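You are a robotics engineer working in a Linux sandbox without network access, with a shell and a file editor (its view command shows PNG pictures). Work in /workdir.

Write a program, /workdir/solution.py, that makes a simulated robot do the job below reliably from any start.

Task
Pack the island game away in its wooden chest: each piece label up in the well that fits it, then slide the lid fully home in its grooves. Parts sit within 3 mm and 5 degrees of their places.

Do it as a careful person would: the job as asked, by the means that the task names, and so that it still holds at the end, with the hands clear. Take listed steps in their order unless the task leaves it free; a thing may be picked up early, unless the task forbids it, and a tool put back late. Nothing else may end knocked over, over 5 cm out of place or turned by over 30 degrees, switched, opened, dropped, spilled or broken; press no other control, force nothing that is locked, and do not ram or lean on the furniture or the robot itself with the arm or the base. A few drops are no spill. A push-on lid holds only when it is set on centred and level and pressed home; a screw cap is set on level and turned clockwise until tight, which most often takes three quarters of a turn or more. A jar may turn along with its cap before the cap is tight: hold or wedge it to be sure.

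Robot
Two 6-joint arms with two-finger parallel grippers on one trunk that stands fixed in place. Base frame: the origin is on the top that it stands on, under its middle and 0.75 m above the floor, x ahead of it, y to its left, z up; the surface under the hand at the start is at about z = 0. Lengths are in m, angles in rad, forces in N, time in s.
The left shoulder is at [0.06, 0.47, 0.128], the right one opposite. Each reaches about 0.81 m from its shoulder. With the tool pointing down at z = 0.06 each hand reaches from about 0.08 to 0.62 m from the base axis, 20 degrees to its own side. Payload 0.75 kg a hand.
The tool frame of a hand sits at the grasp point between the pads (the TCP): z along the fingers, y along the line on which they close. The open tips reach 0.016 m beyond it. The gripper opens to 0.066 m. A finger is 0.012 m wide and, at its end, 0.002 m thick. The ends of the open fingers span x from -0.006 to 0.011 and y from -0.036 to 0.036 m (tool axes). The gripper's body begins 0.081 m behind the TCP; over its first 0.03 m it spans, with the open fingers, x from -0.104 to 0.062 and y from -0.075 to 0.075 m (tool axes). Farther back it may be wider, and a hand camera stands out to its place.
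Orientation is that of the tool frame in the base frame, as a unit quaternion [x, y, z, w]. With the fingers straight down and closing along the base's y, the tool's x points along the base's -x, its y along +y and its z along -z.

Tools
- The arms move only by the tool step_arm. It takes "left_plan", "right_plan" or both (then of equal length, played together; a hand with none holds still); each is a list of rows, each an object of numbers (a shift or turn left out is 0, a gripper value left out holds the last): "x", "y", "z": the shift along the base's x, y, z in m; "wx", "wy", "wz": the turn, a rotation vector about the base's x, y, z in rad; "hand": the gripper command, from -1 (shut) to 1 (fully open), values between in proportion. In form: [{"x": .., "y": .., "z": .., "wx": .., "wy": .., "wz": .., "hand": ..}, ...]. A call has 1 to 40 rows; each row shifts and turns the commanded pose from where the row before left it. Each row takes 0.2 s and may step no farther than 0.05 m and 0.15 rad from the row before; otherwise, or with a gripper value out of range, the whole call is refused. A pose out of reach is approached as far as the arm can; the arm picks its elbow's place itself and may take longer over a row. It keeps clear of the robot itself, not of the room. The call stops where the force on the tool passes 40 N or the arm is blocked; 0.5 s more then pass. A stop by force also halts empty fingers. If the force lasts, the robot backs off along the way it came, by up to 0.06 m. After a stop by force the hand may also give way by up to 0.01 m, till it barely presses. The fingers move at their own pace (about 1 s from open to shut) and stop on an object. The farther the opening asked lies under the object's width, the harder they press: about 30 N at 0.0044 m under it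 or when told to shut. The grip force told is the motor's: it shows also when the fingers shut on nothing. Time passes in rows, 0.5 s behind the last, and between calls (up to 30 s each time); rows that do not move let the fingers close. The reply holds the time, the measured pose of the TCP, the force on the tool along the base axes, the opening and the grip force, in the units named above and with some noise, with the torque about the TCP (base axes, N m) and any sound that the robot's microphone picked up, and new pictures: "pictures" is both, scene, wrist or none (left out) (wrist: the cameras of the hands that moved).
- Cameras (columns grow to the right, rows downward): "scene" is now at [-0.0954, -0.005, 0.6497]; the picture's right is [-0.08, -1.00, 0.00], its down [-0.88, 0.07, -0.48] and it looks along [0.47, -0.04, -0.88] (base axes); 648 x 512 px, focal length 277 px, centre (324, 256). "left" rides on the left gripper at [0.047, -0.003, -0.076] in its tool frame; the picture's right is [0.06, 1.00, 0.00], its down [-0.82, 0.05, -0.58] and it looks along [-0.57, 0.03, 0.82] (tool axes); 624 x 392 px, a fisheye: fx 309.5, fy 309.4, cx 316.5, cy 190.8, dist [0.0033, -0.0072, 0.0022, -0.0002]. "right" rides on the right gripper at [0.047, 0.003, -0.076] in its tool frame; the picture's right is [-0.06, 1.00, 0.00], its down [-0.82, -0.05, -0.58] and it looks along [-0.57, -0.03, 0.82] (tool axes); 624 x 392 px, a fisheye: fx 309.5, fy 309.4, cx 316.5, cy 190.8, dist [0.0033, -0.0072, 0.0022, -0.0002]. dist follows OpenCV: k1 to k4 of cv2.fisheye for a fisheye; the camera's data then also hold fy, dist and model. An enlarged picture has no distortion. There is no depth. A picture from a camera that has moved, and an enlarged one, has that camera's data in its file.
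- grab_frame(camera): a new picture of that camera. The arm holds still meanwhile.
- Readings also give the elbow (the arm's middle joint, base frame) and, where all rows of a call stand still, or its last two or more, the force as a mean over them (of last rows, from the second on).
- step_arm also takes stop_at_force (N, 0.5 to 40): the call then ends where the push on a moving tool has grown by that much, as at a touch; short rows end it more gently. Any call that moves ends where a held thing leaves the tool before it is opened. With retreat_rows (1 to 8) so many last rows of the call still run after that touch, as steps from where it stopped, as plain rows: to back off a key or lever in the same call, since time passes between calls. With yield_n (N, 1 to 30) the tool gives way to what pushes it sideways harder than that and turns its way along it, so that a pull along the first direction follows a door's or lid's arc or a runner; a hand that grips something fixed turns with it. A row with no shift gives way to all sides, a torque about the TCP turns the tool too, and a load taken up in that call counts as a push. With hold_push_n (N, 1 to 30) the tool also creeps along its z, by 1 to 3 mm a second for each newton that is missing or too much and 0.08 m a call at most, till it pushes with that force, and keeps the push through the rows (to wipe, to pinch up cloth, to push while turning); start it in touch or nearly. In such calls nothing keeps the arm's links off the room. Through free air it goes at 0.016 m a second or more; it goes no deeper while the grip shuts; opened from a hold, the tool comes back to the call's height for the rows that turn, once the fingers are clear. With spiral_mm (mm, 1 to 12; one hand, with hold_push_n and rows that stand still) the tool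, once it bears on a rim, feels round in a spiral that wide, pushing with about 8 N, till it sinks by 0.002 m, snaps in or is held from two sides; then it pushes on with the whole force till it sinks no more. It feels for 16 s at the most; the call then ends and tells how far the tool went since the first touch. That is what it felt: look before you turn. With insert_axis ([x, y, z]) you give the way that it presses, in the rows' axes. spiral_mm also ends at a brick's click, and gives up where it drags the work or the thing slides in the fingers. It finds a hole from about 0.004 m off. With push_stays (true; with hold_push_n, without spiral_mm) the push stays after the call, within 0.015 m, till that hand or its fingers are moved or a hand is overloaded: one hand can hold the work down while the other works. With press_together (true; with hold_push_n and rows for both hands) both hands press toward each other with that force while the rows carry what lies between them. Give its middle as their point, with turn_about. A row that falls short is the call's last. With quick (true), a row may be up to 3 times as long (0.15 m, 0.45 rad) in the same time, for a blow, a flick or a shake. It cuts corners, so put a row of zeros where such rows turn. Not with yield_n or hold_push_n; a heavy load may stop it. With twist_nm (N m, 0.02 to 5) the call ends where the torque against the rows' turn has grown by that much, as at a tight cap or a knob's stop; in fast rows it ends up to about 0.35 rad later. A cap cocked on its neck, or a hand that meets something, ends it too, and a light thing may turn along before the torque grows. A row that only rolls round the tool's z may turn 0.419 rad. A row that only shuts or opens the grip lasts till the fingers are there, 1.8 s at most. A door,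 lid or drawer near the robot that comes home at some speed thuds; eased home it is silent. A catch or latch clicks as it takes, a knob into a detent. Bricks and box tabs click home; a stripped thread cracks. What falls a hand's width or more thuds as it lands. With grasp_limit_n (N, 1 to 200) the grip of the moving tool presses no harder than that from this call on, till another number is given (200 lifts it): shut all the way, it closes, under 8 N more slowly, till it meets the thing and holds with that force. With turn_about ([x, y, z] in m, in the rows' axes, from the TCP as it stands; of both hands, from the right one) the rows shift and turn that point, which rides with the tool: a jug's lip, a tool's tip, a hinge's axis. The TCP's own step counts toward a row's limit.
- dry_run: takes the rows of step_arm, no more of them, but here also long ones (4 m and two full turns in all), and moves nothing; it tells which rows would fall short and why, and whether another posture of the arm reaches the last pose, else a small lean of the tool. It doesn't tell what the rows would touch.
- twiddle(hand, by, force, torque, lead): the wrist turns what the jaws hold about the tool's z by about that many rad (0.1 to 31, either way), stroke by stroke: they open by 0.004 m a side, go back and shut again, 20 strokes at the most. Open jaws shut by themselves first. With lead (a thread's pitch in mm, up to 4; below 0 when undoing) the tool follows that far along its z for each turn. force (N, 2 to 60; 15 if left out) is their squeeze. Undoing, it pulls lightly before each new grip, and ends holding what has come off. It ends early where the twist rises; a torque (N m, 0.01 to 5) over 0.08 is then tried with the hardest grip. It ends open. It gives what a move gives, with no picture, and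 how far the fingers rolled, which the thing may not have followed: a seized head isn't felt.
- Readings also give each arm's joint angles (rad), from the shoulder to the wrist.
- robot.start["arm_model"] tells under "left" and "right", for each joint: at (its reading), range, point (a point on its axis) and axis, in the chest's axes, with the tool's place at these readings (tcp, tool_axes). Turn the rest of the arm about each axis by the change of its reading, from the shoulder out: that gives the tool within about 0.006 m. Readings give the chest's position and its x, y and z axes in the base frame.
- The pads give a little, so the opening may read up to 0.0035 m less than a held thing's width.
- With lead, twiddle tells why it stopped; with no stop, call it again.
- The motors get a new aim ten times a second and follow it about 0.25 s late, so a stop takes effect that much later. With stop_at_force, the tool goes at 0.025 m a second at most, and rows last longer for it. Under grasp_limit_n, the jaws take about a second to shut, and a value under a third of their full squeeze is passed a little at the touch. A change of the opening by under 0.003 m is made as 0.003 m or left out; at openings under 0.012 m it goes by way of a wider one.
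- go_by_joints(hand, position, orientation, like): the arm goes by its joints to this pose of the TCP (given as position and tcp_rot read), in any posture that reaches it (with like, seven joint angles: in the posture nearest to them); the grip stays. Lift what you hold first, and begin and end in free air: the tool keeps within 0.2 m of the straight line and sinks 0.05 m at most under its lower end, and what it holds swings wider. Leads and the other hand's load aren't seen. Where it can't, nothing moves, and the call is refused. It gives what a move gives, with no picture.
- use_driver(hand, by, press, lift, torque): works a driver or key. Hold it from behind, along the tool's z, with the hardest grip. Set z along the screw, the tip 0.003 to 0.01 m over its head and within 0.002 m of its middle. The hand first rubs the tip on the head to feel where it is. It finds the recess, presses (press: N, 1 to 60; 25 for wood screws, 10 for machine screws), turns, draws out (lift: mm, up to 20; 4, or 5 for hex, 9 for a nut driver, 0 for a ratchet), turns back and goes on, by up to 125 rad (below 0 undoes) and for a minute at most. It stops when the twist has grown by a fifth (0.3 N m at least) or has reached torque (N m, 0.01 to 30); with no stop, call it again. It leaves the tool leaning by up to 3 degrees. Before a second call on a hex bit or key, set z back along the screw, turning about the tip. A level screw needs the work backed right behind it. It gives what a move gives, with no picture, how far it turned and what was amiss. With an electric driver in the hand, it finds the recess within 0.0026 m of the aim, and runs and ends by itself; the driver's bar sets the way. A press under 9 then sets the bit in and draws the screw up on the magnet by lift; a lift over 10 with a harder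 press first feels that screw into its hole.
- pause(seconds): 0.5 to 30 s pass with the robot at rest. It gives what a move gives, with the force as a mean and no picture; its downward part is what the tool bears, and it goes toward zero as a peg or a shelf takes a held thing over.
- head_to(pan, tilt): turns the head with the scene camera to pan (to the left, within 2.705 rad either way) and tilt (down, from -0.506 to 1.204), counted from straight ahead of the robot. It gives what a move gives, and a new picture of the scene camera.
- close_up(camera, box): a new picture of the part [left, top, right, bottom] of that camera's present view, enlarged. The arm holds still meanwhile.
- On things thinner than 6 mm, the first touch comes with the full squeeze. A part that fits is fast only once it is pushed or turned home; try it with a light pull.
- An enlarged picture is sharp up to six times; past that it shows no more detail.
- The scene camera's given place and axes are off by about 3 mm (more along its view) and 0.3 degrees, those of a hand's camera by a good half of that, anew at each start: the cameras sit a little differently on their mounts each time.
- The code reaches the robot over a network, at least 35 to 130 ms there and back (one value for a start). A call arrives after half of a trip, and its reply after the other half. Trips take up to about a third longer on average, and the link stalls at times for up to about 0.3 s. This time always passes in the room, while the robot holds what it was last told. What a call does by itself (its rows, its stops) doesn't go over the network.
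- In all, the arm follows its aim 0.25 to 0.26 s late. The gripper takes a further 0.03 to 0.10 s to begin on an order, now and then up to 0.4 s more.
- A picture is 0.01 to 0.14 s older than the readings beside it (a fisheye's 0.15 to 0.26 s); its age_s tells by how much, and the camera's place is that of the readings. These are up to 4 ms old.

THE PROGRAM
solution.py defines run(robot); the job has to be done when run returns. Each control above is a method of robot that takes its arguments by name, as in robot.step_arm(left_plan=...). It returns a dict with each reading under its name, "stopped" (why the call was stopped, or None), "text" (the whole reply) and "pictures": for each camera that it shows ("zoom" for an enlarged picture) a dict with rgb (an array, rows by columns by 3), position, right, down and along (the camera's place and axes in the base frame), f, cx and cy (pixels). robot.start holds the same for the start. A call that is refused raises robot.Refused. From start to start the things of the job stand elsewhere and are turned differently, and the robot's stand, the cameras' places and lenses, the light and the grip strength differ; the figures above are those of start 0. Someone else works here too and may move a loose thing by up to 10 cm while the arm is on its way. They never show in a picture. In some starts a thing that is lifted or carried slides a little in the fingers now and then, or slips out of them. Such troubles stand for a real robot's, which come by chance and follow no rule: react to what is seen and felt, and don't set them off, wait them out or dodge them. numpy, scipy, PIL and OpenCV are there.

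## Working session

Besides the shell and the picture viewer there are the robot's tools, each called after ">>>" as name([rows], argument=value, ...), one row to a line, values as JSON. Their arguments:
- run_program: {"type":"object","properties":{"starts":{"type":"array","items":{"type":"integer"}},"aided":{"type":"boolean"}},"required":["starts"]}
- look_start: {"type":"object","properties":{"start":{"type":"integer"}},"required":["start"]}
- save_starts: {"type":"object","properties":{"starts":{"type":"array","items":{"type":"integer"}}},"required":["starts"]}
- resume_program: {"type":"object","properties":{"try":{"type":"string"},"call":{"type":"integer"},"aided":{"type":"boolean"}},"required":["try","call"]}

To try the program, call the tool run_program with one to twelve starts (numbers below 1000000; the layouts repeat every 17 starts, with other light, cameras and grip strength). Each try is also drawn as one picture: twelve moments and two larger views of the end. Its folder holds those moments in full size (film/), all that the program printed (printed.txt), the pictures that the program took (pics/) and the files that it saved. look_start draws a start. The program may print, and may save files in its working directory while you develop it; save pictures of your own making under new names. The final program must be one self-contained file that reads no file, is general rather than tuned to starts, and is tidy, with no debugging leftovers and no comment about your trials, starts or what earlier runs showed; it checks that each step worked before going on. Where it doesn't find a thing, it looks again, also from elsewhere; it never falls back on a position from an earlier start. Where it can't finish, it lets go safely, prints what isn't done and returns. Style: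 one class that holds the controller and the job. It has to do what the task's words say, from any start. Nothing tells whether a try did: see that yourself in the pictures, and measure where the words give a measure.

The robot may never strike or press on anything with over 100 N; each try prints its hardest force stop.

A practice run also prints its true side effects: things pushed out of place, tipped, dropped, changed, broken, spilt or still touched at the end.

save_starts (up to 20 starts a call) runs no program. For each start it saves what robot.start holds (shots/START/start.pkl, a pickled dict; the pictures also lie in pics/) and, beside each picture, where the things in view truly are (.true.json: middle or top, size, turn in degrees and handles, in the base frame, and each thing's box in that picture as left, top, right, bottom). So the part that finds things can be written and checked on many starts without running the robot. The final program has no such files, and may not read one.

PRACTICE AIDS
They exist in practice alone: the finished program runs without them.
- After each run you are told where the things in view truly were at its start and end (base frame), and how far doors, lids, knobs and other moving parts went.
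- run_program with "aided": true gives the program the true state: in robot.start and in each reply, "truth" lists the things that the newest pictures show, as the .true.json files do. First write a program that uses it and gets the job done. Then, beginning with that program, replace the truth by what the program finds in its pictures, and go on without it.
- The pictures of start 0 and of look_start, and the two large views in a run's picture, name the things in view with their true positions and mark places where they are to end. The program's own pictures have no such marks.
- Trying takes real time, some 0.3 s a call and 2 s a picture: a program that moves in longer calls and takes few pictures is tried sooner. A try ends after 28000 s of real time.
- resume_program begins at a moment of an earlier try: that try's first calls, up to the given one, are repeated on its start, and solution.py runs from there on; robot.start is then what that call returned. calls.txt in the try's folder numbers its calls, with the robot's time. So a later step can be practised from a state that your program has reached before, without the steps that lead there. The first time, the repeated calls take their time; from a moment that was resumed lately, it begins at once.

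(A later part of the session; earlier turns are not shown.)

```bash
cd /workdir && ls && wc -l src/*.py solution.py && cat build.sh && cat work/sab1.py && cat work/dev.py
```

```text
__pycache__
build.sh
pics
runs
shots
solution.py
src
start0
work
    83 src/p1_geometry.py
   166 src/p2_shapes.py
   257 src/p3_vision.py
   102 src/p4_arm.py
   934 src/p5_packer.py
  1661 solution.py
  3203 total
#!/bin/sh
# build.sh [dev] [extra file]
cd /workdir
cat src/p*.py > solution.py
if [ "$1" = dev ]; then cat work/dev.py $2 >> solution.py; fi
python3 -m py_compile solution.py && wc -l solution.py
class Sab(Dev):
    """drops every piece once"""
    def pick(s,thing,plan):
        T0=s.where(thing); super().pick(thing,plan)
        if thing.name in s.done or thing is s.lid: return
        rng=s.rng; arm=plan.arm; g=s.grip_on(thing)
        if s.inchest:
            if s.best_seat(arm,thing,g,arm.gap)[1] is None: return
            T=s.where(s.chest)@thing.shape.seat@shift(*rng.normal(size=2)*0.009,0.075)
            T=min((T@S for S in thing.shape.turns),key=lambda T:s.effort(arm,T@g)); s.travel(arm,T@g)
        else:
            opts=[]
            for k in range(300):
                R=turn(2,rng.uniform(0,6.3))@turn(rng.integers(2),rng.choice([-1,1])*62*DEG)
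                T=shift(*(0.5*T0[:2,3]+0.5*np.array([0.33,np.sign(T0[1,3])*0.25])+rng.normal(size=2)*0.03),0.02 if thing.shape.round else 0.04)@grounded(thing.shape,R[2,:3])
                T=shift(*T[:3,3])@turn(2,rng.uniform(0,6.3))@pose(T[:3,:3])
                e=s.effort(arm,T@g)
                if e<np.inf and clearance(apply(T@g,hand_points(0.066)),s.blocks(thing))>0.012 and clearance(apply(T,thing.shape.middle[None]),s.blocks(thing)[1:])>0.05: opts.append((e+rng.uniform(0,1),T))
            if opts:
                T=min(opts,key=lambda o:o[0])[1]; s.travel(arm,T@g); s.go(arm,T@g)
            else: s.travel(arm,T0@g)
        s.done.add(thing.name); s.send(arm,[],gap=FULL_GAP,rest=6); s.go(arm,shift(0,0,0.03)@s.tool(arm)); s.send(arm,[],gap=0)
        s.put(thing,shift(0,0,-0.03)@s.where(thing),np.eye(6)*1e-4); s.lose(thing)
        raise RuntimeError('SABOTAGE '+thing.name)
def run(robot):
    r=_Rec(robot); t0=time.time(); p=Sab(r); p.done=set(); p.rng=np.random.default_rng(int(robot.start['left_wrist_force'][0]*1e3+1e5+robot.start['right_wrist_force'][2]*10))
    p.inchest=MODE
    try: p.work()
    except Exception: traceback.print_exc(file=__import__('sys').stdout)
    finally:
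        _print('calls',r.n,'real %.0f s'%(time.time()-t0),'seated',sum(q.seated for q in p.pieces)); pickle.dump(r.log,open('log.pkl','wb'))


# ================= development wrapper =================
import pickle, time, traceback, re
LOUD=False
np.set_printoptions(precision=1,suppress=True,linewidth=200)
_TN={'chest':'wooden game chest','lid':'sliding lid'}
_LOG=open('dev.txt','w')
_print=print
def print(*a,**k):
    if 'file' in k or re.match('calls|Not done|The game',str(a[0])) or LOUD: _print(*a,**k)
    if 'file' not in k: _print('>>',*a,file=_LOG,flush=True)
class _Rec:
    def __init__(s,robot):
        s._r=robot; s.start=robot.start; s.Refused=robot.Refused; s.log=[]; s.n=0; s.truth={}; s.keep('start',{},robot.start)
    def keep(s,name,kw,r):
        q=dict(r); q['pictures']={k:{a:b for a,b in p.items() if a!='rgb'} for k,p in r.get('pictures',{}).items()}
        s.log.append((s.n,name,kw,q)); s.last=r
        for t in r.get('truth',None) or []: s.truth[t['name']]=t
        if 'left_position' in r: s.t=r['t']
    def __getattr__(s,name):
        f=getattr(s._r,name)
        def call(**kw):
            r=f(**kw); s.n+=1; s.keep(name,kw,r)
            if r.get('stopped'): print('#%d STOPPED'%s.n,r['stopped'])
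            for k in r:
                if 'sound' in k or 'heard' in k: print('#%d'%s.n,k,r[k])
            return r
        return call
class Dev(Packer):
    quiet=False
    def say(s,*a): print('#%d t%.0f'%(s.robot.n,s.robot.t),*a,file=_LOG,flush=True)
    def match(s,view,thing,slack):
        f=super().match(view,thing,slack); s.lastfit=f; return f
    def true_error(s,thing):
        t=s.robot.truth.get(_TN.get(thing.name,thing.name))
        if not t or thing.base is None: return ''
        T=s.where(thing); e=(apply(T,thing.shape.middle)-t['centre'])*1e3
        return 'vs truth %s tilt %s'%(e,t['tilt'])
    def sight(s,view,thing,slack=None):
        g=s.relative(view,thing,s.state); ok=super().sight(view,thing,slack); f=s.lastfit
        if f:
            d=difference(s.camera(view)@f.pose,s.camera(view)@g)
            s.say('  see',view.arm.side if view.arm else 'head',thing.name,'held' if thing.arm else '','OK' if ok else 'FAIL','sup %.2f con %.2f n%d surp %.0f'%(f.support,f.contrast,len(f.rows),f.surprise),'inn',d[:3]*1e3,d[3:]/DEG,s.true_error(thing))
            if not hasattr(view,'im'):
                view.im=view.lens['rgb'][:,:,::-1].copy(); view.no=s.robot.n
            for u,gd in zip(project(view,apply(f.pose,thing.shape.points[f.rows])),f.good):
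                cv2.circle(view.im,(int(round(u[0]*16)),int(round(u[1]*16))),14,(0,255,0) if gd else (0,0,255),-1,cv2.LINE_AA,4)
            if view.arm or not ok or thing.arm or thing.seated or thing is s.lid: cv2.imwrite('v%03d.jpg'%view.no,view.im,[cv2.IMWRITE_JPEG_QUALITY,90])
        else: s.say('  see',thing.name,'NOTHING')
        return ok
    def misfit(s,piece,seat):
        r=super().misfit(piece,seat); m=r[0]
        s.say('  misfit off %.2f h %.1f tilt %.1f'%(r[1]*1e3,-m[2]*1e3,np.linalg.norm(m[3:5])/DEG),'xy %.2f %.2f yaw %.2f'%(m[0]*1e3,m[1]*1e3,m[5]/DEG),'F',np.array(s.robot.last.get(piece.arm.side+'_wrist_force',[0])) if piece.arm else ''); return r
    def pick(s,thing,plan):
        s.say('PICK',thing.name,plan.arm.side,'lean %.0f'%(np.arcsin(np.clip(-(s.where(thing)@plan.grip)[2,0],-1,1))/DEG),'w %.0f cost %.1f onward %.1f'%(plan.width*1e3,plan.cost,getattr(plan,'onward',0)),'q',s.joints_for(plan.arm,s.where(thing)@plan.grip))
        super().pick(thing,plan); g=s.grip_on(thing); s.say('  held gap %.1f force'%(plan.arm.gap*1e3),s.robot.last[plan.arm.side+'_gripper_force'],'grip err',untwist(inverse(plan.grip)@g)*np.r_[[1e3]*3,[1/DEG]*3])
    def insert(s,piece,seat,release):
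        s.say('INSERT',piece.name,'release %.0f'%(release*1e3),'q',s.joints_for(piece.arm,s.where(s.chest)@seat@s.grip_on(piece))); super().insert(piece,seat,release)
        s.say('  DONE',piece.name,untwist(inverse(seat)@inverse(s.where(s.chest))@s.where(piece))*np.r_[[1e3]*3,[1/DEG]*3])
    def put_down(s,piece,T):
        s.say('PUT DOWN',piece.name,T[:3,3]*1e3); super().put_down(piece,T)
    def lid_line(s,tag):
        s.say('  '+tag,'e',untwist(inverse(s.where(s.chest)@MOUTH)@s.where(s.lid)@NOSE)*np.r_[[1e3]*3,[1/DEG]*3],'F',[a.force for a in s.arms])
    def nudge(s,arm,*a,**k):
        if arm.load is s.lid: s.lid_line('thread')
        return super().nudge(arm,*a,**k)
    def watch_lid(s,view):
        super().watch_lid(view)
        if not view.arm: s.lid_line('slide')
    def identify(s,views,piece,*a):
        ok=super().identify(views,piece,*a); s.say('IDENTIFY',piece.name,len(views),ok,s.true_error(piece),'est tilt %.0f'%(np.arccos(np.clip(s.where(piece)[2,2],-1,1))/DEG) if ok else ''); return ok
    def set_down(s,arm):
        s.say('SET DOWN',arm.load.name); super().set_down(arm)
    def dislodge(s,piece):
        s.say('DISLODGE',piece.name); super().dislodge(piece)
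    def review(s):
        s.say('REVIEW'); super().review()
    def survey(s,things):
        s.say('SURVEY',[t.name for t in things]); super().survey(things)
def run(robot):
    r=_Rec(robot); t0=time.time(); p=Dev(r)
    try: p.work()
    except Exception: traceback.print_exc(file=__import__('sys').stdout)
    finally:
        for a in p.arms: p.say(a.side,'offsets',p.state[a.slot]/DEG,'mount',p.state[a.mount]*1e3)
        print('calls',r.n,'real %.0f s'%(time.time()-t0),'seated',sum(q.seated for q in p.pieces)); pickle.dump(r.log,open('log.pkl','wb'))
```

```bash
cd /workdir && cat src/p1*.py src/p2*.py
```

```text
"""Packs the island game into its chest and slides the lid home."""
import itertools
from types import SimpleNamespace as Record

import cv2
import numpy as np
from scipy.linalg import block_diag
from scipy.spatial import ConvexHull
from scipy.spatial.transform import Rotation

MM = 1e-3
DEG = np.pi / 180
UP = np.array([0.0, 0.0, 1.0])


# ---------------------------------------------------------------- poses

def pose(rotation=np.eye(3), position=(0, 0, 0)):
    T = np.eye(4)
    T[:3, :3], T[:3, 3] = rotation, position
    return T


def shift(x, y, z):
    return pose(position=(x, y, z))


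def turn(axis, angle):
    """Pose turned about the x (0), y (1) or z (2) axis."""
    T, a, b = np.eye(4), (axis + 1) % 3, (axis + 2) % 3
    T[a, a] = T[b, b] = np.cos(angle)
    T[b, a], T[a, b] = np.sin(angle), -np.sin(angle)
    return T


def inverse(T):
    return pose(T[:3, :3].T, -T[:3, :3].T @ T[:3, 3])


def apply(T, points):
    return np.asarray(points) @ T[:3, :3].T + T[:3, 3]


def twist(v):
    """Pose (or stack of poses) from a shift followed by a rotation vector."""
    v = np.asarray(v, float)
    T = np.zeros(v.shape[:-1] + (4, 4))
    T[..., :3, :3] = Rotation.from_rotvec(v[..., 3:]).as_matrix()
    T[..., :3, 3], T[..., 3, 3] = v[..., :3], 1
    return T


def untwist(T):
    return np.r_[T[:3, 3], Rotation.from_matrix(T[:3, :3]).as_rotvec()]


def difference(target, start):
    """Shift and rotation vector, in base axes, that lead from one pose to another."""
    return np.r_[target[:3, 3] - start[:3, 3],
                 Rotation.from_matrix(target[:3, :3] @ start[:3, :3].T).as_rotvec()]


def unit(v):
    return v / (np.linalg.norm(v, axis=-1, keepdims=True) + 1e-12)


def angle_between(a, b):
    return np.arccos(np.clip(a @ b, -1, 1))


def lattice(low, high, spacing):
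    axes = [np.linspace(a, b, int((b - a) / spacing) + 2) for a, b in zip(low, high)]
    return np.array(list(itertools.product(*axes)))


def doubt(T, sideways, height, tilt, yaw, pivot=None):
    """Covariance, in the frame of pose T, of an upset given in mm and degrees along the base's axes."""
    arm = np.zeros(3) if pivot is None else T[:3, 3] - pivot
    A = block_diag(T[:3, :3].T, T[:3, :3].T)
    A[:3, 3:] = T[:3, :3].T @ np.cross(np.eye(3), arm).T
    return A @ np.diag(np.r_[np.array([sideways, sideways, height]) * MM, np.array([tilt, tilt, yaw]) * DEG] ** 2) @ A.T


# ---------------------------------------------------------------- shapes

COLOURS = ("white", "blue", "sea", "teal", "green", "red", "brown", "yellow", "wood", "grey")


def rectangle(length, width):
    return np.array([(-1, -1), (1, -1), (1, 1), (-1, 1)]) * (length / 2, width / 2)


def circle(diameter, sides=48):
    a = np.arange(sides) * 2 * np.pi / sides
    return np.c_[np.cos(a), np.sin(a)] * diameter / 2


def figure(size):
    return rectangle(*size) if len(size) == 2 else circle(*size)


def at_height(polygon, z):
    return np.c_[polygon, np.full(len(polygon), z)]


def edge(a, b, face, beyond, colour, step, crease=False):
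    """Samples along an edge (given in mm) of a face, which lies on its left.

    Columns: point, direction, normal of the face, normal of the face beyond the edge,
    colour, and whether it also shows when both faces are in view.
    """
    n = max(1, int(np.linalg.norm(b - a) / step))
    points = a + (np.arange(n)[:, None] + 0.5) / n * (b - a)
    rest = np.r_[unit(b - a), face, beyond, COLOURS.index(colour), crease]
    return np.c_[points * MM, np.tile(rest, (n, 1))]


def sides(polygon, z):
    """Start, end and outward normal of each side of an anticlockwise polygon."""
    corners = at_height(polygon, z)
    ends = np.roll(corners, -1, axis=0)
    return list(zip(corners, ends, unit(np.cross(ends - corners, UP))))


def mark(polygon, z, colour, step):
    return [edge(a, b, UP, UP, colour, step, crease=True) for a, b, _ in sides(polygon, z)]


def rim(polygon, z, facing, colour, step, taper=0):
    """Edges round a level face that looks up (1) or down (-1): by turns those of the face and of a wall."""
    edges = []
    for a, b, n in sides(polygon, z):
        (a, b), n = (a, b)[::facing], unit(n + taper * UP)
        edges += [edge(a, b, facing * UP, n, colour, step), edge(b, a, n, facing * UP, colour, step)]
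    return edges


def prism(polygon, bottom, top, colour, step):
    edges = rim(polygon, top, 1, colour, step) + rim(polygon, bottom, -1, colour, step)
    if top - bottom > 2 * step:
        walls, drop = sides(polygon, top), UP * (top - bottom)
        for (_, b, n), (_, _, m) in zip(walls, walls[1:] + walls[:1]):
            edges += [edge(b - drop, b, n, m, colour, step), edge(b, b - drop, m, n, colour, step)]
    return edges


def hollow(polygon, floor, top, step):
    edges, drop = [], UP * (top - floor)
    for a, b, n in sides(polygon, top):
        edges += [edge(b, a, UP, -n, "white", step, crease=True),
                  edge(b - drop, a - drop, -n, n, "white", step)]
    return edges


def solid(polygon, bottom, top):
    """Upright convex block (given in mm) as its corners and its bounding planes."""
    polygon = polygon[::3] if len(polygon) > 16 else polygon
    corners = np.r_[at_height(polygon, bottom), at_height(polygon, top)] * MM
    return Record(corners=corners, planes=np.unique(ConvexHull(corners).equations.round(6), axis=0))


def make_shape(edges, solids, colour, turns, shades=(), seat=None, shiny=False):
    """Turns is how often the shape fits itself; shades may hide its own edges; shiny edges have any colour."""
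    table = np.vstack(edges)
    crease = table[:, 13] > 0
    corners = np.vstack([s.corners for s in solids])
    low, high = corners.min(0), corners.max(0)
    return Record(points=table[:, :3], along=table[:, 3:6], face=table[:, 6:9], beyond=table[:, 9:12],
                  colours=table[:, 12].astype(int), crease=crease, label=crease & (seat is not None), solids=solids,
                  colour=COLOURS.index(colour), corners=corners, size=high - low, middle=(low + high) / 2,
                  turns=[turn(2, 2 * np.pi * k / turns) for k in range(turns)], round=turns > 4,
                  shades=[s.planes for s in shades], seat=seat, shiny=~crease & shiny)


def grounded(shape, up):
    """Pose at which the shape rests on the origin with one of its own directions pointing up."""
    x = np.array([1.0, 0, 0]) if abs(up[2]) > 0.9 else np.cross(up, UP)
    R = np.array([x, np.cross(up, x), up])
    return pose(R, -np.r_[(R @ shape.middle)[:2], (shape.corners @ up).min()])


def breadth(shape, axis):
    return np.ptp(shape.corners @ axis)


# name: outline, height, label, colour, place of its well in the chest (x, y, turn in degrees)
PIECES = {
    "ship box": ((54, 36), 36, (48, 22), "red", (-72, -33, 90)),
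    "pawn box": ((40, 40), 34, (34, 22), "green", (21, -34, 0)),
    "coin tin": ((34,), 32, (29,), "yellow", (73, -34, 0)),
    "map tile box": ((84, 44), 40, (78, 22), "blue", (-50, 37, 0)),
    "dice cup": ((46,), 43, (40,), "brown", (70, 36, 0)),
    "tide card box": ((62, 21), 44, (56, 16), "teal", (-26, -31, 90)),
    "sand timer": ((24,), 44, None, "yellow", (20, 38, 0)),
}
WELL_FLOOR, INSERT_TOP, SILL_TOP, WALL_TOP = 6, 20, 52.6, 64
WELL_PLAY = 1.6
TIMER_END = 22
MOUTH = shift(0.113, 0, SILL_TOP * MM)  # middle of the sill's outer edge, in the chest's frame
NOSE = shift(-0.1105, 0, 0)  # middle of the leading edge, in the lid's frame
LID_TRAVEL = 0.222


def piece_shape(name):
    outline, height, label, colour, (x, y, angle) = PIECES[name]
    polygon = figure(outline)
    if label:
        shoulder = height - {"dice cup": 2, "coin tin": 1}.get(name, 0)  # these two are rounded off
        edges = prism(polygon, 0, shoulder, colour, 4) + mark(figure(label), height, "white", 3)
    else:
        edges = []
        for end, facing in ((0, -1), (height, 1)):  # two tapered caps on a clear tube
            edges += rim(circle(TIMER_END), end, facing, colour, 4, taper=0.2 * facing)
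            edges += rim(polygon, end - 5 * facing, -facing, colour, 4, taper=0.2 * facing)[1::2]
    seat = shift(x * MM, y * MM, WELL_FLOOR * MM) @ turn(2, angle * DEG)
    turns = 24 if len(outline) == 1 else 4 if outline[0] == outline[1] else 2
    return make_shape(edges, [solid(polygon, 0, height)], colour, turns, seat=seat, shiny=name == "coin tin")


def squeezed(shape, axis, share):
    """The shape made narrower by a share along an axis; it bulges a little across that."""
    across = np.cross(UP, axis)
    stretch = np.eye(3) + share * (0.3 * np.outer(across, across) - np.outer(axis, axis))
    return Record(**{**vars(shape), "points": shape.points @ stretch})


def chest_shape():
    """The chest stands on z = 0 and takes its lid from the +x end."""
    walls = np.array([(113, 83), (-113, 83), (-113, -83), (113, -83),
                      (113, -75), (-105, -75), (-105, 75), (113, 75)])
    sill, inside = rectangle(8, 150) + (109, 0), rectangle(210, 150)
    edges = prism(walls, 0, WALL_TOP, "brown", 8) + prism(sill, 0, SILL_TOP, "brown", 8)
    edges = [e[(abs(e[:, :2]) > (106 * MM, 76 * MM)).any(1) | (e[:, 2] > INSERT_TOP * MM)] for e in edges]
    edges += mark(inside, INSERT_TOP, "white", 6)
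    for outline, _, _, _, (x, y, angle) in PIECES.values():
        polygon = figure(np.add(outline, WELL_PLAY))
        polygon = polygon[::2] if len(outline) == 1 else polygon @ turn(2, angle * DEG)[:2, :2].T
        edges += hollow(polygon + (x, y), WELL_FLOOR, INSERT_TOP, 5)
    solids = [solid(rectangle(226, 8) + (0, y), 0, WALL_TOP) for y in (-79, 79)]
    solids += [solid(rectangle(8, 166) - (109, 0), 0, WALL_TOP), solid(sill, 0, SILL_TOP)]
    return make_shape(edges, solids + [solid(inside, 0, INSERT_TOP)], "brown", 1, shades=solids)


def lid_shape():
    edges = mark(rectangle(197, 140.2), 5, "sea", 5) + prism(circle(20, 24), 20.5, 24, "brown", 5)
    knob = solid(circle(19), 5, 24)
    return make_shape(edges, [solid(rectangle(221, 156.4), 0, 5), knob], "sea", 2, shades=[knob])
```

```bash
cd /workdir && cat src/p3*.py
```

```text
# ---------------------------------------------------------------- seeing

TABLE = (-0.1, -0.62), (0.72, 0.62)  # corners of the part that is searched


def colour_maps(rgb):
    """How well each pixel agrees with each of COLOURS, from 0 to 1."""
    smooth = cv2.GaussianBlur(rgb, (0, 0), 0.8) + 8
    u, v = np.log(smooth[..., 0] / smooth[..., 1]), np.log(smooth[..., 1] / smooth[..., 2])
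    hue, depth = np.arctan2(v, u) / DEG, np.hypot(u, v)

    def near(middle, width, full):
        return np.exp(-(((hue - middle + 180) % 360 - 180) / width) ** 4) * np.minimum(depth / full, 1) ** 2

    white = 2 * smooth.min(2) / 255
    yellow = np.clip((v - 1.5 * u) / 0.6, 0, 1) * near(80, 25, 0.1)
    return np.stack([white, near(-135, 30, 0.45), near(-165, 35, 0.4), near(170, 28, 0.5), near(118, 25, 0.5),
                     near(8, 16, 0.7), near(30, 19, 0.4), yellow, near(60, 20, 0.3),
                     np.exp(-(depth / 0.28) ** 4)]).astype(np.float32)


def make_view(picture):
    rgb = picture["rgb"].astype(np.float32)
    axes = Rotation.from_matrix(np.array([picture["right"], picture["down"], picture["along"]]).T)
    return Record(lens=picture, rgb=rgb, maps=colour_maps(rgb), clear=np.ones(rgb.shape[:2], np.uint8),
                  pose=pose(axes.as_matrix(), picture["position"]))


def project(view, points):
    """Pixels of points given in the camera's frame."""
    lens, x, y, z = view.lens, points[..., 0], points[..., 1], points[..., 2]
    if lens.get("model") == "fisheye":
        r = np.hypot(x, y) + 1e-9
        t = np.arctan2(r, z)
        scale = t * np.polyval([*lens["dist"][::-1], 1], t * t) / r
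    else:
        scale = 1 / np.maximum(z, 1e-3)
    return np.stack([lens["cx"] - 0.5 + lens["f"] * scale * x,
                     lens["cy"] - 0.5 + lens.get("fy", lens["f"]) * scale * y], -1)


def pixel_index(view, uv):
    """Nearest row and column, and whether they show the room."""
    height, width = view.clear.shape
    column = np.clip(uv[..., 0] + 0.5, 0, width - 1).astype(int)
    row = np.clip(uv[..., 1] + 0.5, 0, height - 1).astype(int)
    inside = (column > 2) & (column < width - 3) & (row > 2) & (row < height - 3)
    return row, column, inside & (view.clear[row, column] > 0)


def hidden(eye, points, blocks):
    """Which points have one of the convex blocks (bounding planes) between them and the eye."""
    result = np.zeros(len(points), bool)
    for planes in blocks:
        start = planes[:, :3] @ eye + planes[:, 3] + 0.3 * MM
        slope = (points - eye) @ planes[:, :3].T + 1e-12
        t = -start / slope
        result |= np.where(slope < 0, t, 0).max(1).clip(0) < np.where(slope > 0, t, 1).min(1).clip(None, 1)
    return result


def showing(shape, eyes, rows=slice(None)):
    """For each eye (in the shape's frame), which edge samples make a line in the picture."""
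    points, face, beyond = shape.points[rows], shape.face[rows], shape.beyond[rows]
    front = eyes @ face.T > (points * face).sum(1)
    other = eyes @ beyond.T - (points * beyond).sum(1)
    wide = other > 0.2 * np.linalg.norm(eyes, axis=1)[:, None]
    return front & ((other < 0) | (wide & shape.crease[rows]))


def trace(view, points, along):
    """Pixels of edge samples (camera frame) and the picture directions toward their faces."""
    uv = project(view, points)
    tangent = unit(project(view, points + along * 0.1 * MM) - uv)
    return uv, tangent[:, ::-1] * (1, -1)


def contrast(view, shape, poses, spread, rows):
    """Mean colour step across the shape's edges, for a stack of poses in the camera's frame."""
    R, p = poses[:, :3, :3], poses[:, :3, 3]
    k, i = np.nonzero(showing(shape, -np.einsum("kji,kj->ki", R, p), rows))
    i = rows[i]
    points = np.einsum("kij,kj->ki", R[k], shape.points[i]) + p[k]
    uv, inward = trace(view, points, np.einsum("kij,kj->ki", R[k], shape.along[i]))
    inward *= np.maximum(spread * view.lens["f"] / np.linalg.norm(points, axis=1), 1)[:, None]
    row_in, column_in, seen_in = pixel_index(view, uv + inward)
    row_out, column_out, seen_out = pixel_index(view, uv - inward)
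    seen = seen_in & seen_out
    step = view.maps[shape.colours[i], row_in, column_in] - view.maps[shape.colours[i], row_out, column_out]
    total = np.bincount(k, np.clip(step, -0.7, 0.7) * seen, len(poses))
    return total / (np.bincount(k, 0.8 * seen + 0.2, len(poses)) + 1)


def thinned(rows, count):
    return np.random.default_rng(0).permutation(rows)[:count]


def search(view, shape, guess, covariance, blocks):
    """Pose of best contrast among those that the covariance allows around a guess."""
    rng = np.random.default_rng(0)
    rows = np.arange(len(shape.points))
    rows = thinned(rows[~hidden(inverse(guess)[:3, 3], shape.points, blocks)], 400)
    root = np.linalg.cholesky(covariance)
    best = np.zeros((1, 6))
    for count, width, spread in ((1200, 1.2, 5), (500, 0.5, 4), (400, 0.3, 3), (300, 0.15, 2), (300, 0.08, 1.5)):
        trial = np.r_[best, best[rng.integers(len(best), size=count)] + width * rng.normal(size=(count, 6))]
        score = contrast(view, shape, guess @ twist(trial @ root.T), spread * MM, rows)
        best = trial[np.argsort(0.001 * (trial ** 2).sum(1) - score)[:count // 50]]
    return guess @ twist(root @ best[0])


def find_edges(view, uv, inward, colours, shiny, reach):
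    """Offset (pixels, inward) of the likeliest colour edge at each sample, and whether it is a clear one."""
    offsets = np.arange(-reach - 2, reach + 2.01, 0.5)
    line = uv[:, None] + inward[:, None] * offsets[:, None]
    aside = (inward[:, ::-1] * (1, -1))[:, None]
    profile = sum(cv2.remap(view.rgb, (line + k * aside).astype(np.float32), None, cv2.INTER_CUBIC,
                            borderMode=cv2.BORDER_REPLICATE) for k in (-1, 0, 1)) / 3
    slope = np.linalg.norm(profile[:, 2:] - profile[:, :-2], axis=2)
    before, here, after = slope[:, 2:-4], slope[:, 3:-3], slope[:, 4:-2]
    row, column, _ = pixel_index(view, line)
    agreement = view.maps[colours[:, None], row, column]
    step = np.maximum(agreement[:, 8:] - agreement[:, :-8], np.where(shiny, 0.1, -1)[:, None])
    offsets = offsets[4:-4]
    score = ((here > before) & (here >= after)) * np.sqrt(here) * (0.2 + np.clip(step / 0.15, 0, 1))
    score *= np.exp(-(offsets / reach) ** 2)
    best = np.arange(len(uv)), score.argmax(1)
    a, b, c = before[best], here[best], after[best]
    peak = offsets[best[1]] + 0.25 * (a - c) / np.minimum(a - 2 * b + c, -1e-6)
    return np.where(score[best] > 0, peak, 0), (score[best] > 0) & (b > 5) & (step[best] > 0.04)


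def refine(view, shape, T, within, guess, covariance, blocks):
    """Fits the shape's edges from pose T on, held loosely to the guess; None if too little shows.

    Light bleeds over edges, so all edges of one colour may lie a fraction of a pixel in or out.
    """
    prior = block_diag(np.linalg.inv(covariance), np.eye(len(COLOURS)) / 0.4 ** 2)
    nudges = twist(np.eye(6) * 1e-5)
    first = np.clip(within * view.lens["f"] / np.linalg.norm(apply(T, shape.middle)), 3, 14)
    for reach in np.round(np.r_[first, np.geomspace(first, 2, 4), 2]):
        eye = inverse(T)[:3, 3]
        facing = np.flatnonzero(showing(shape, eye[None])[0])
        rows = facing[~hidden(eye, shape.points[facing], blocks)]
        uv, inward = trace(view, apply(T, shape.points[rows]), shape.along[rows] @ T[:3, :3].T)
        seen = pixel_index(view, uv)[2]
        rows, uv, inward = rows[seen], uv[seen], inward[seen]
        if len(rows) < 12:
            return None
        offset, clear = find_edges(view, uv, inward, shape.colours[rows], shape.shiny[rows], reach)
        slopes = [((project(view, apply(T @ nudge, shape.points[rows])) - uv) * inward).sum(1) / 1e-5
                  for nudge in nudges]
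        J = np.c_[np.transpose(slopes), np.eye(len(COLOURS))[shape.colours[rows]]]
        step = np.zeros(J.shape[1])
        away = np.r_[untwist(inverse(guess) @ T), step[6:]]
        for scale in (reach / 2, reach / 4, reach / 4):
            weight = clear / (1 + ((offset - J @ step) / scale) ** 2) ** 2 / 0.3 ** 2 / max(1, len(rows) / 40)
            normal = J.T @ (J * weight[:, None]) + prior
            step = np.linalg.solve(normal, J.T @ (weight * offset) - prior @ away)
        T = T @ twist(step[:6])
    information = normal[:6, :6] - prior[:6, :6] - normal[:6, 6:] @ np.linalg.solve(normal[6:, 6:], normal[6:, :6])
    good = clear & (abs(offset - J @ step) < 0.8)
    label = rows[shape.label[rows]]
    return Record(pose=T, information=information, support=good.sum() / (len(rows) + 5), rows=rows, good=good,
                  share=len(rows) / len(facing),
                  contrast=contrast(view, shape, T[None], 1.5 * MM, rows)[0],
                  blank=len(label) > 15 and contrast(view, shape, T[None], 1.5 * MM, label)[0] < 0.15)


def best_fit(view, shape, guess, covariance, blocks):
    """The best of three fits: close to the guess, which has a head start, near it, and by a wider search."""
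    starts = (guess, 0.7, 0.06), (guess, 3, 0), (search(view, shape, guess, covariance, blocks), 3, 0)
    fits = [(refine(view, shape, T, reach * MM, guess, covariance, blocks), bonus) for T, reach, bonus in starts]
    return max(fits, key=lambda pair: pair[0].support + pair[1] if pair[0] else 0)[0]


def lasting_error(T):
    """Covariance of what a fit at pose T gets wrong however many edges it sees."""
    sight_line = T[:3, :3].T @ T[:3, 3]
    distance = np.linalg.norm(sight_line)
    return block_diag(np.outer(sight_line, sight_line) * 0.004 ** 2 + np.eye(3) * (0.0007 * distance) ** 2,
                      np.eye(3) * (0.15 + 0.6 * distance) ** 2 * DEG ** 2)


def convincing(fit):
    return fit is not None and fit.support > (0.4 if fit.contrast > 0.15 else 0.75) and not fit.blank


def colour_share(view, colour, points, radius):
    """Share of a colour in a square round each point (camera frame), and whether the point is in view."""
    row, column, seen = pixel_index(view, project(view, points))
    half = (radius * view.lens["f"] / np.linalg.norm(points, axis=1)).astype(int) + 1
    sums = cv2.integral(view.maps[colour] * view.clear)
    total = sum(a * b * sums[np.clip(row + a * half, 0, len(sums) - 1), np.clip(column + b * half, 0, len(sums[0]) - 1)]
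                for a in (-1, 1) for b in (-1, 1))
    return total / (2 * half) ** 2, seen


def blobs(views, cameras, shape, points):
    """The few points round which the pictures agree best on a patch of the shape's colour and size."""
    radius, score = shape.size.mean() / 2, np.zeros(len(points))
    for view, camera in zip(views, cameras):
        near = apply(inverse(camera), points)
        (core, seen), (body, _), (around, _) = (colour_share(view, shape.colour, near, r * radius) for r in (0.7, 1.2, 2))
        score += seen * np.tanh((0.3 * core + 1.5 * body - 1.8 * around) / 0.3)
    found = []
    for _ in range(5):
        found.append(points[score.argmax()])
        score[np.linalg.norm(points - found[-1], axis=1) < 1.5 * radius] = -np.inf
    return found


def tumbled(views, cameras, shape, middle):
    """The pose, of any turn and with about the given middle, that shows best in all pictures: (score, pose)."""
    rng = np.random.default_rng(0)
    quarters = twist(np.c_[np.zeros((24, 3)), Rotation.create_group("O").as_rotvec()])
    rows = thinned(np.arange(len(shape.points)), 500 if shape.round else 220)
    poses = shift(*middle)[None]
    for count, mm, degrees, spread in ((6000, 9, 25, 5), (3000, 5, 15, 4), (2000, 3, 8, 3), (1500, 1.5, 5, 2),
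                                       (1000, 1, 3, 1.5), (600, 0.6, 1.5, 1.5)):
        trials = poses[rng.integers(len(poses), size=count)]
        trials[::2] = trials[::2] @ quarters[rng.integers(24, size=count // 2)]
        poses = np.r_[poses, trials @ twist(rng.normal(size=(count, 6)) * np.repeat([mm * MM, degrees * DEG], 3))]
        score = 0.02 * poses[:, 2, 2]
        for view, camera in zip(views, cameras):
            relative = inverse(camera) @ poses @ shift(*-shape.middle)
            score += contrast(view, shape, relative, spread * MM, rows)
            score += 0.4 * contrast(view, shape, relative, spread * MM, rows[shape.label[rows]])
        poses = poses[np.argsort(-score)[:count // 60]]
    return score.max(), poses[0] @ shift(*-shape.middle)


def candidates(view, camera, shape, level):
    """The likeliest places on the table for a shape that stands upright at some level, as (score, pose)."""
    extent = shape.size.max()
    step = np.clip(extent / 14, 4 * MM, 14 * MM)
    places = lattice(*TABLE, step)
    middles = apply(inverse(camera), at_height(places, level + shape.middle[2]))
    share, seen = colour_share(view, shape.colour, middles, 0.6 * extent)
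    places = places[seen & (share > 0.05)]
    yaws = np.arange(0, 1e-6 if shape.round else 2 * np.pi / min(len(shape.turns), 2), min(3.2 * step / extent, 15 * DEG))
    poses = np.tile([shift(0, 0, level) @ turn(2, yaw) for yaw in yaws], (len(places), 1, 1, 1))
    poses[..., :2, 3] += places[:, None]
    poses = poses.reshape(-1, 4, 4)
    rows = np.arange(len(shape.points))
    rows = thinned(rows, 300 if shape.round else 130)
    score = np.concatenate([contrast(view, shape, inverse(camera) @ poses[k:k + 4000], 0.7 * step, rows)
                            for k in range(0, len(poses), 4000)] + [[]])
    found = []
    while len(found) < 3 and score.max(initial=0) > 0.05:
        best = poses[score.argmax()]
        found.append((score.max(), best))
        alike = np.einsum("kij,ij->k", poses[:, :3, :3], best[:3, :3]) > 2.5
        score[alike & (np.linalg.norm(poses[:, :2, 3] - best[:2, 3], axis=1) < 3 * step)] = 0
    return found
```

```bash
cd /workdir && cat src/p4*.py
```

```text
# ---------------------------------------------------------------- the arms

SHOULDERS = {"left": np.array([0.06, 0.47, 0.128]), "right": np.array([0.06, -0.47, 0.128])}
UPPER_ARM, FOREARM, HAND = np.array([0.05955, 0, 0.3]), 0.3, 0.1998
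STRAIGHT = np.arctan2(UPPER_ARM[0], UPPER_ARM[2])
PLAY = np.array([3, 15, 8, 3, 4, 4]) * 1e-3  # how far friction keeps each joint behind its command
DOWN = turn(1, np.pi)
HAND_CAMERA = shift(0.047, 0, -0.076)
FULL_GAP = 0.066

# Cross-sections of a finger in mm: z, x from, x to, y from, y to (y counts from the pad).
FINGER = [(16, -2, 9, 0, 2), (-20, -11, 16, 3, 17), (-44, -19, 24, 5, 26), (-56, -23, 34, 6, 28),
          (-81, -23, 34, 6, 28)]
# Blocks of the gripper's body in mm: x from, x to, y from, y to, z from, z to.
BODY = [(-35, 35, -75, 75, -100, -81), (35, 65, -15, 15, -100, -72), (-120, -35, -27, 27, -160, -100),
        (-35, 35, -40, 40, -220, -100)]
# The table, the camera's mast and the arms' bases.
FIXTURES = [solid(rectangle(3000, 3000), -100, 0), solid(rectangle(150, 60) - (45, 0), 0, 700),
            solid(circle(115), 0, 30)]
FIXTURES += [solid(circle(diameter) + shoulder[:2] / MM, 0, height)
             for shoulder in SHOULDERS.values() for diameter, height in ((200, 20), (150, 170))]


def links(side, q):
    """Poses of the shoulder, the elbow, the wrist and the tool."""
    shoulder = shift(*SHOULDERS[side]) @ turn(2, q[0]) @ turn(1, q[1])
    elbow = shoulder @ shift(*UPPER_ARM) @ turn(1, q[2])
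    wrist = elbow @ shift(0, 0, FOREARM) @ turn(2, q[3]) @ turn(1, q[4]) @ turn(2, q[5])
    return shoulder, elbow, wrist, wrist @ shift(0, 0, HAND)


def tool_pose(side, q):
    return links(side, q)[-1]


def solve_joints(side, T):
    """Joint angles, elbow up, for a tool pose or a stack of them; out of reach the arm is straight."""
    R = T[..., :3, :3]
    x, y, z = np.moveaxis(T[..., :3, 3] - HAND * R[..., 2] - SHOULDERS[side], -1, 0)
    upper, radius, swing = np.linalg.norm(UPPER_ARM), np.hypot(x, y), np.arctan2(y, x)
    bend = np.arccos(np.clip((radius ** 2 + z ** 2 - upper ** 2 - FOREARM ** 2) / (2 * upper * FOREARM), -1, 1))
    rise = np.arctan2(radius, z) - np.arctan2(FOREARM * np.sin(bend), upper + FOREARM * np.cos(bend))
    pitch = rise + bend
    ahead = np.stack([np.cos(swing) * np.sin(pitch), np.sin(swing) * np.sin(pitch), np.cos(pitch)], -1)
    across = np.stack([-np.sin(swing), np.cos(swing), 0 * swing], -1)
    M = np.stack([np.cross(across, ahead), across, ahead], -2) @ R
    sign = np.where(M[..., 0, 2] < 0, -1, 1)
    return np.stack([swing, rise - STRAIGHT, bend + STRAIGHT,
                     np.arctan2(sign * M[..., 1, 2], sign * M[..., 0, 2]),
                     sign * np.arccos(np.clip(M[..., 2, 2], -1, 1)),
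                     np.arctan2(sign * M[..., 2, 1], -sign * M[..., 2, 0])], -1)


def strain(q):
    """Cost of a posture: it grows toward the joints' limits and is infinite beyond them."""
    swing, rise, bend, roll, pitch, spin = np.moveaxis(q, -1, 0)
    bend = bend - STRAIGHT
    allowed = ((bend > 0.35) & (bend < 2.75) & (abs(swing) < 2.4) & (rise > -1.2) & (rise < 1.17)
               & (abs(roll) < 1.3) & (pitch > 0.2) & (pitch < 2.1) & (abs(spin) < 2.8))
    cost = 4 * np.maximum(0.7 - bend, 0) ** 2 + 0.05 * spin ** 2 + 2 * np.maximum(abs(spin) - 2.3, 0) ** 2
    return np.where(allowed, cost + 4 * np.maximum(0.5 - pitch, 0) ** 2, np.inf)


def finger_parts(gap):
    """Points along the edges of the convex parts of both fingers, in the tool frame."""
    rings = [np.array([(x, y, z) for x in (x0, (x0 + x1) / 2, x1) for y in (y0, y1)]) * MM + (0, gap / 2, 0)
             for z, x0, x1, y0, y1 in FINGER]
    parts = [np.linspace(a, b, 12).reshape(-1, 3) for a, b in zip(rings, rings[1:])]
    return parts + [part * (1, -1, 1) for part in parts]


BODY_PARTS = [lattice(block[::2], block[1::2], 25) * MM for block in BODY]


def hand_points(gap):
    return np.vstack(finger_parts(gap) + BODY_PARTS)


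def moved_planes(T, planes):
    normals = planes[:, :3] @ T[:3, :3].T
    return np.c_[normals, planes[:, 3] - normals @ T[:3, 3]]


def distances(points, blocks):
    """About how far each point is from the nearest of the convex blocks; below zero it is in it."""
    return np.min([(planes[:, :3] @ points.T + planes[:, 3:]).max(0) for planes in blocks], axis=0)


def clearance(points, blocks):
    return distances(points, blocks).min()


def mask_out(view, parts, margin):
    """Marks convex parts (points in the camera's frame) as standing in front of the room."""
    for points in parts:
        points = points[points[:, 2] > 5 * MM]
        if len(points) > 2:
            hull = cv2.convexHull(np.clip(project(view, points), -4000, 4000).astype(np.int32))
            cv2.fillConvexPoly(view.clear, hull, 0)
            cv2.polylines(view.clear, [hull], True, 0, 2 * margin + 1)
```

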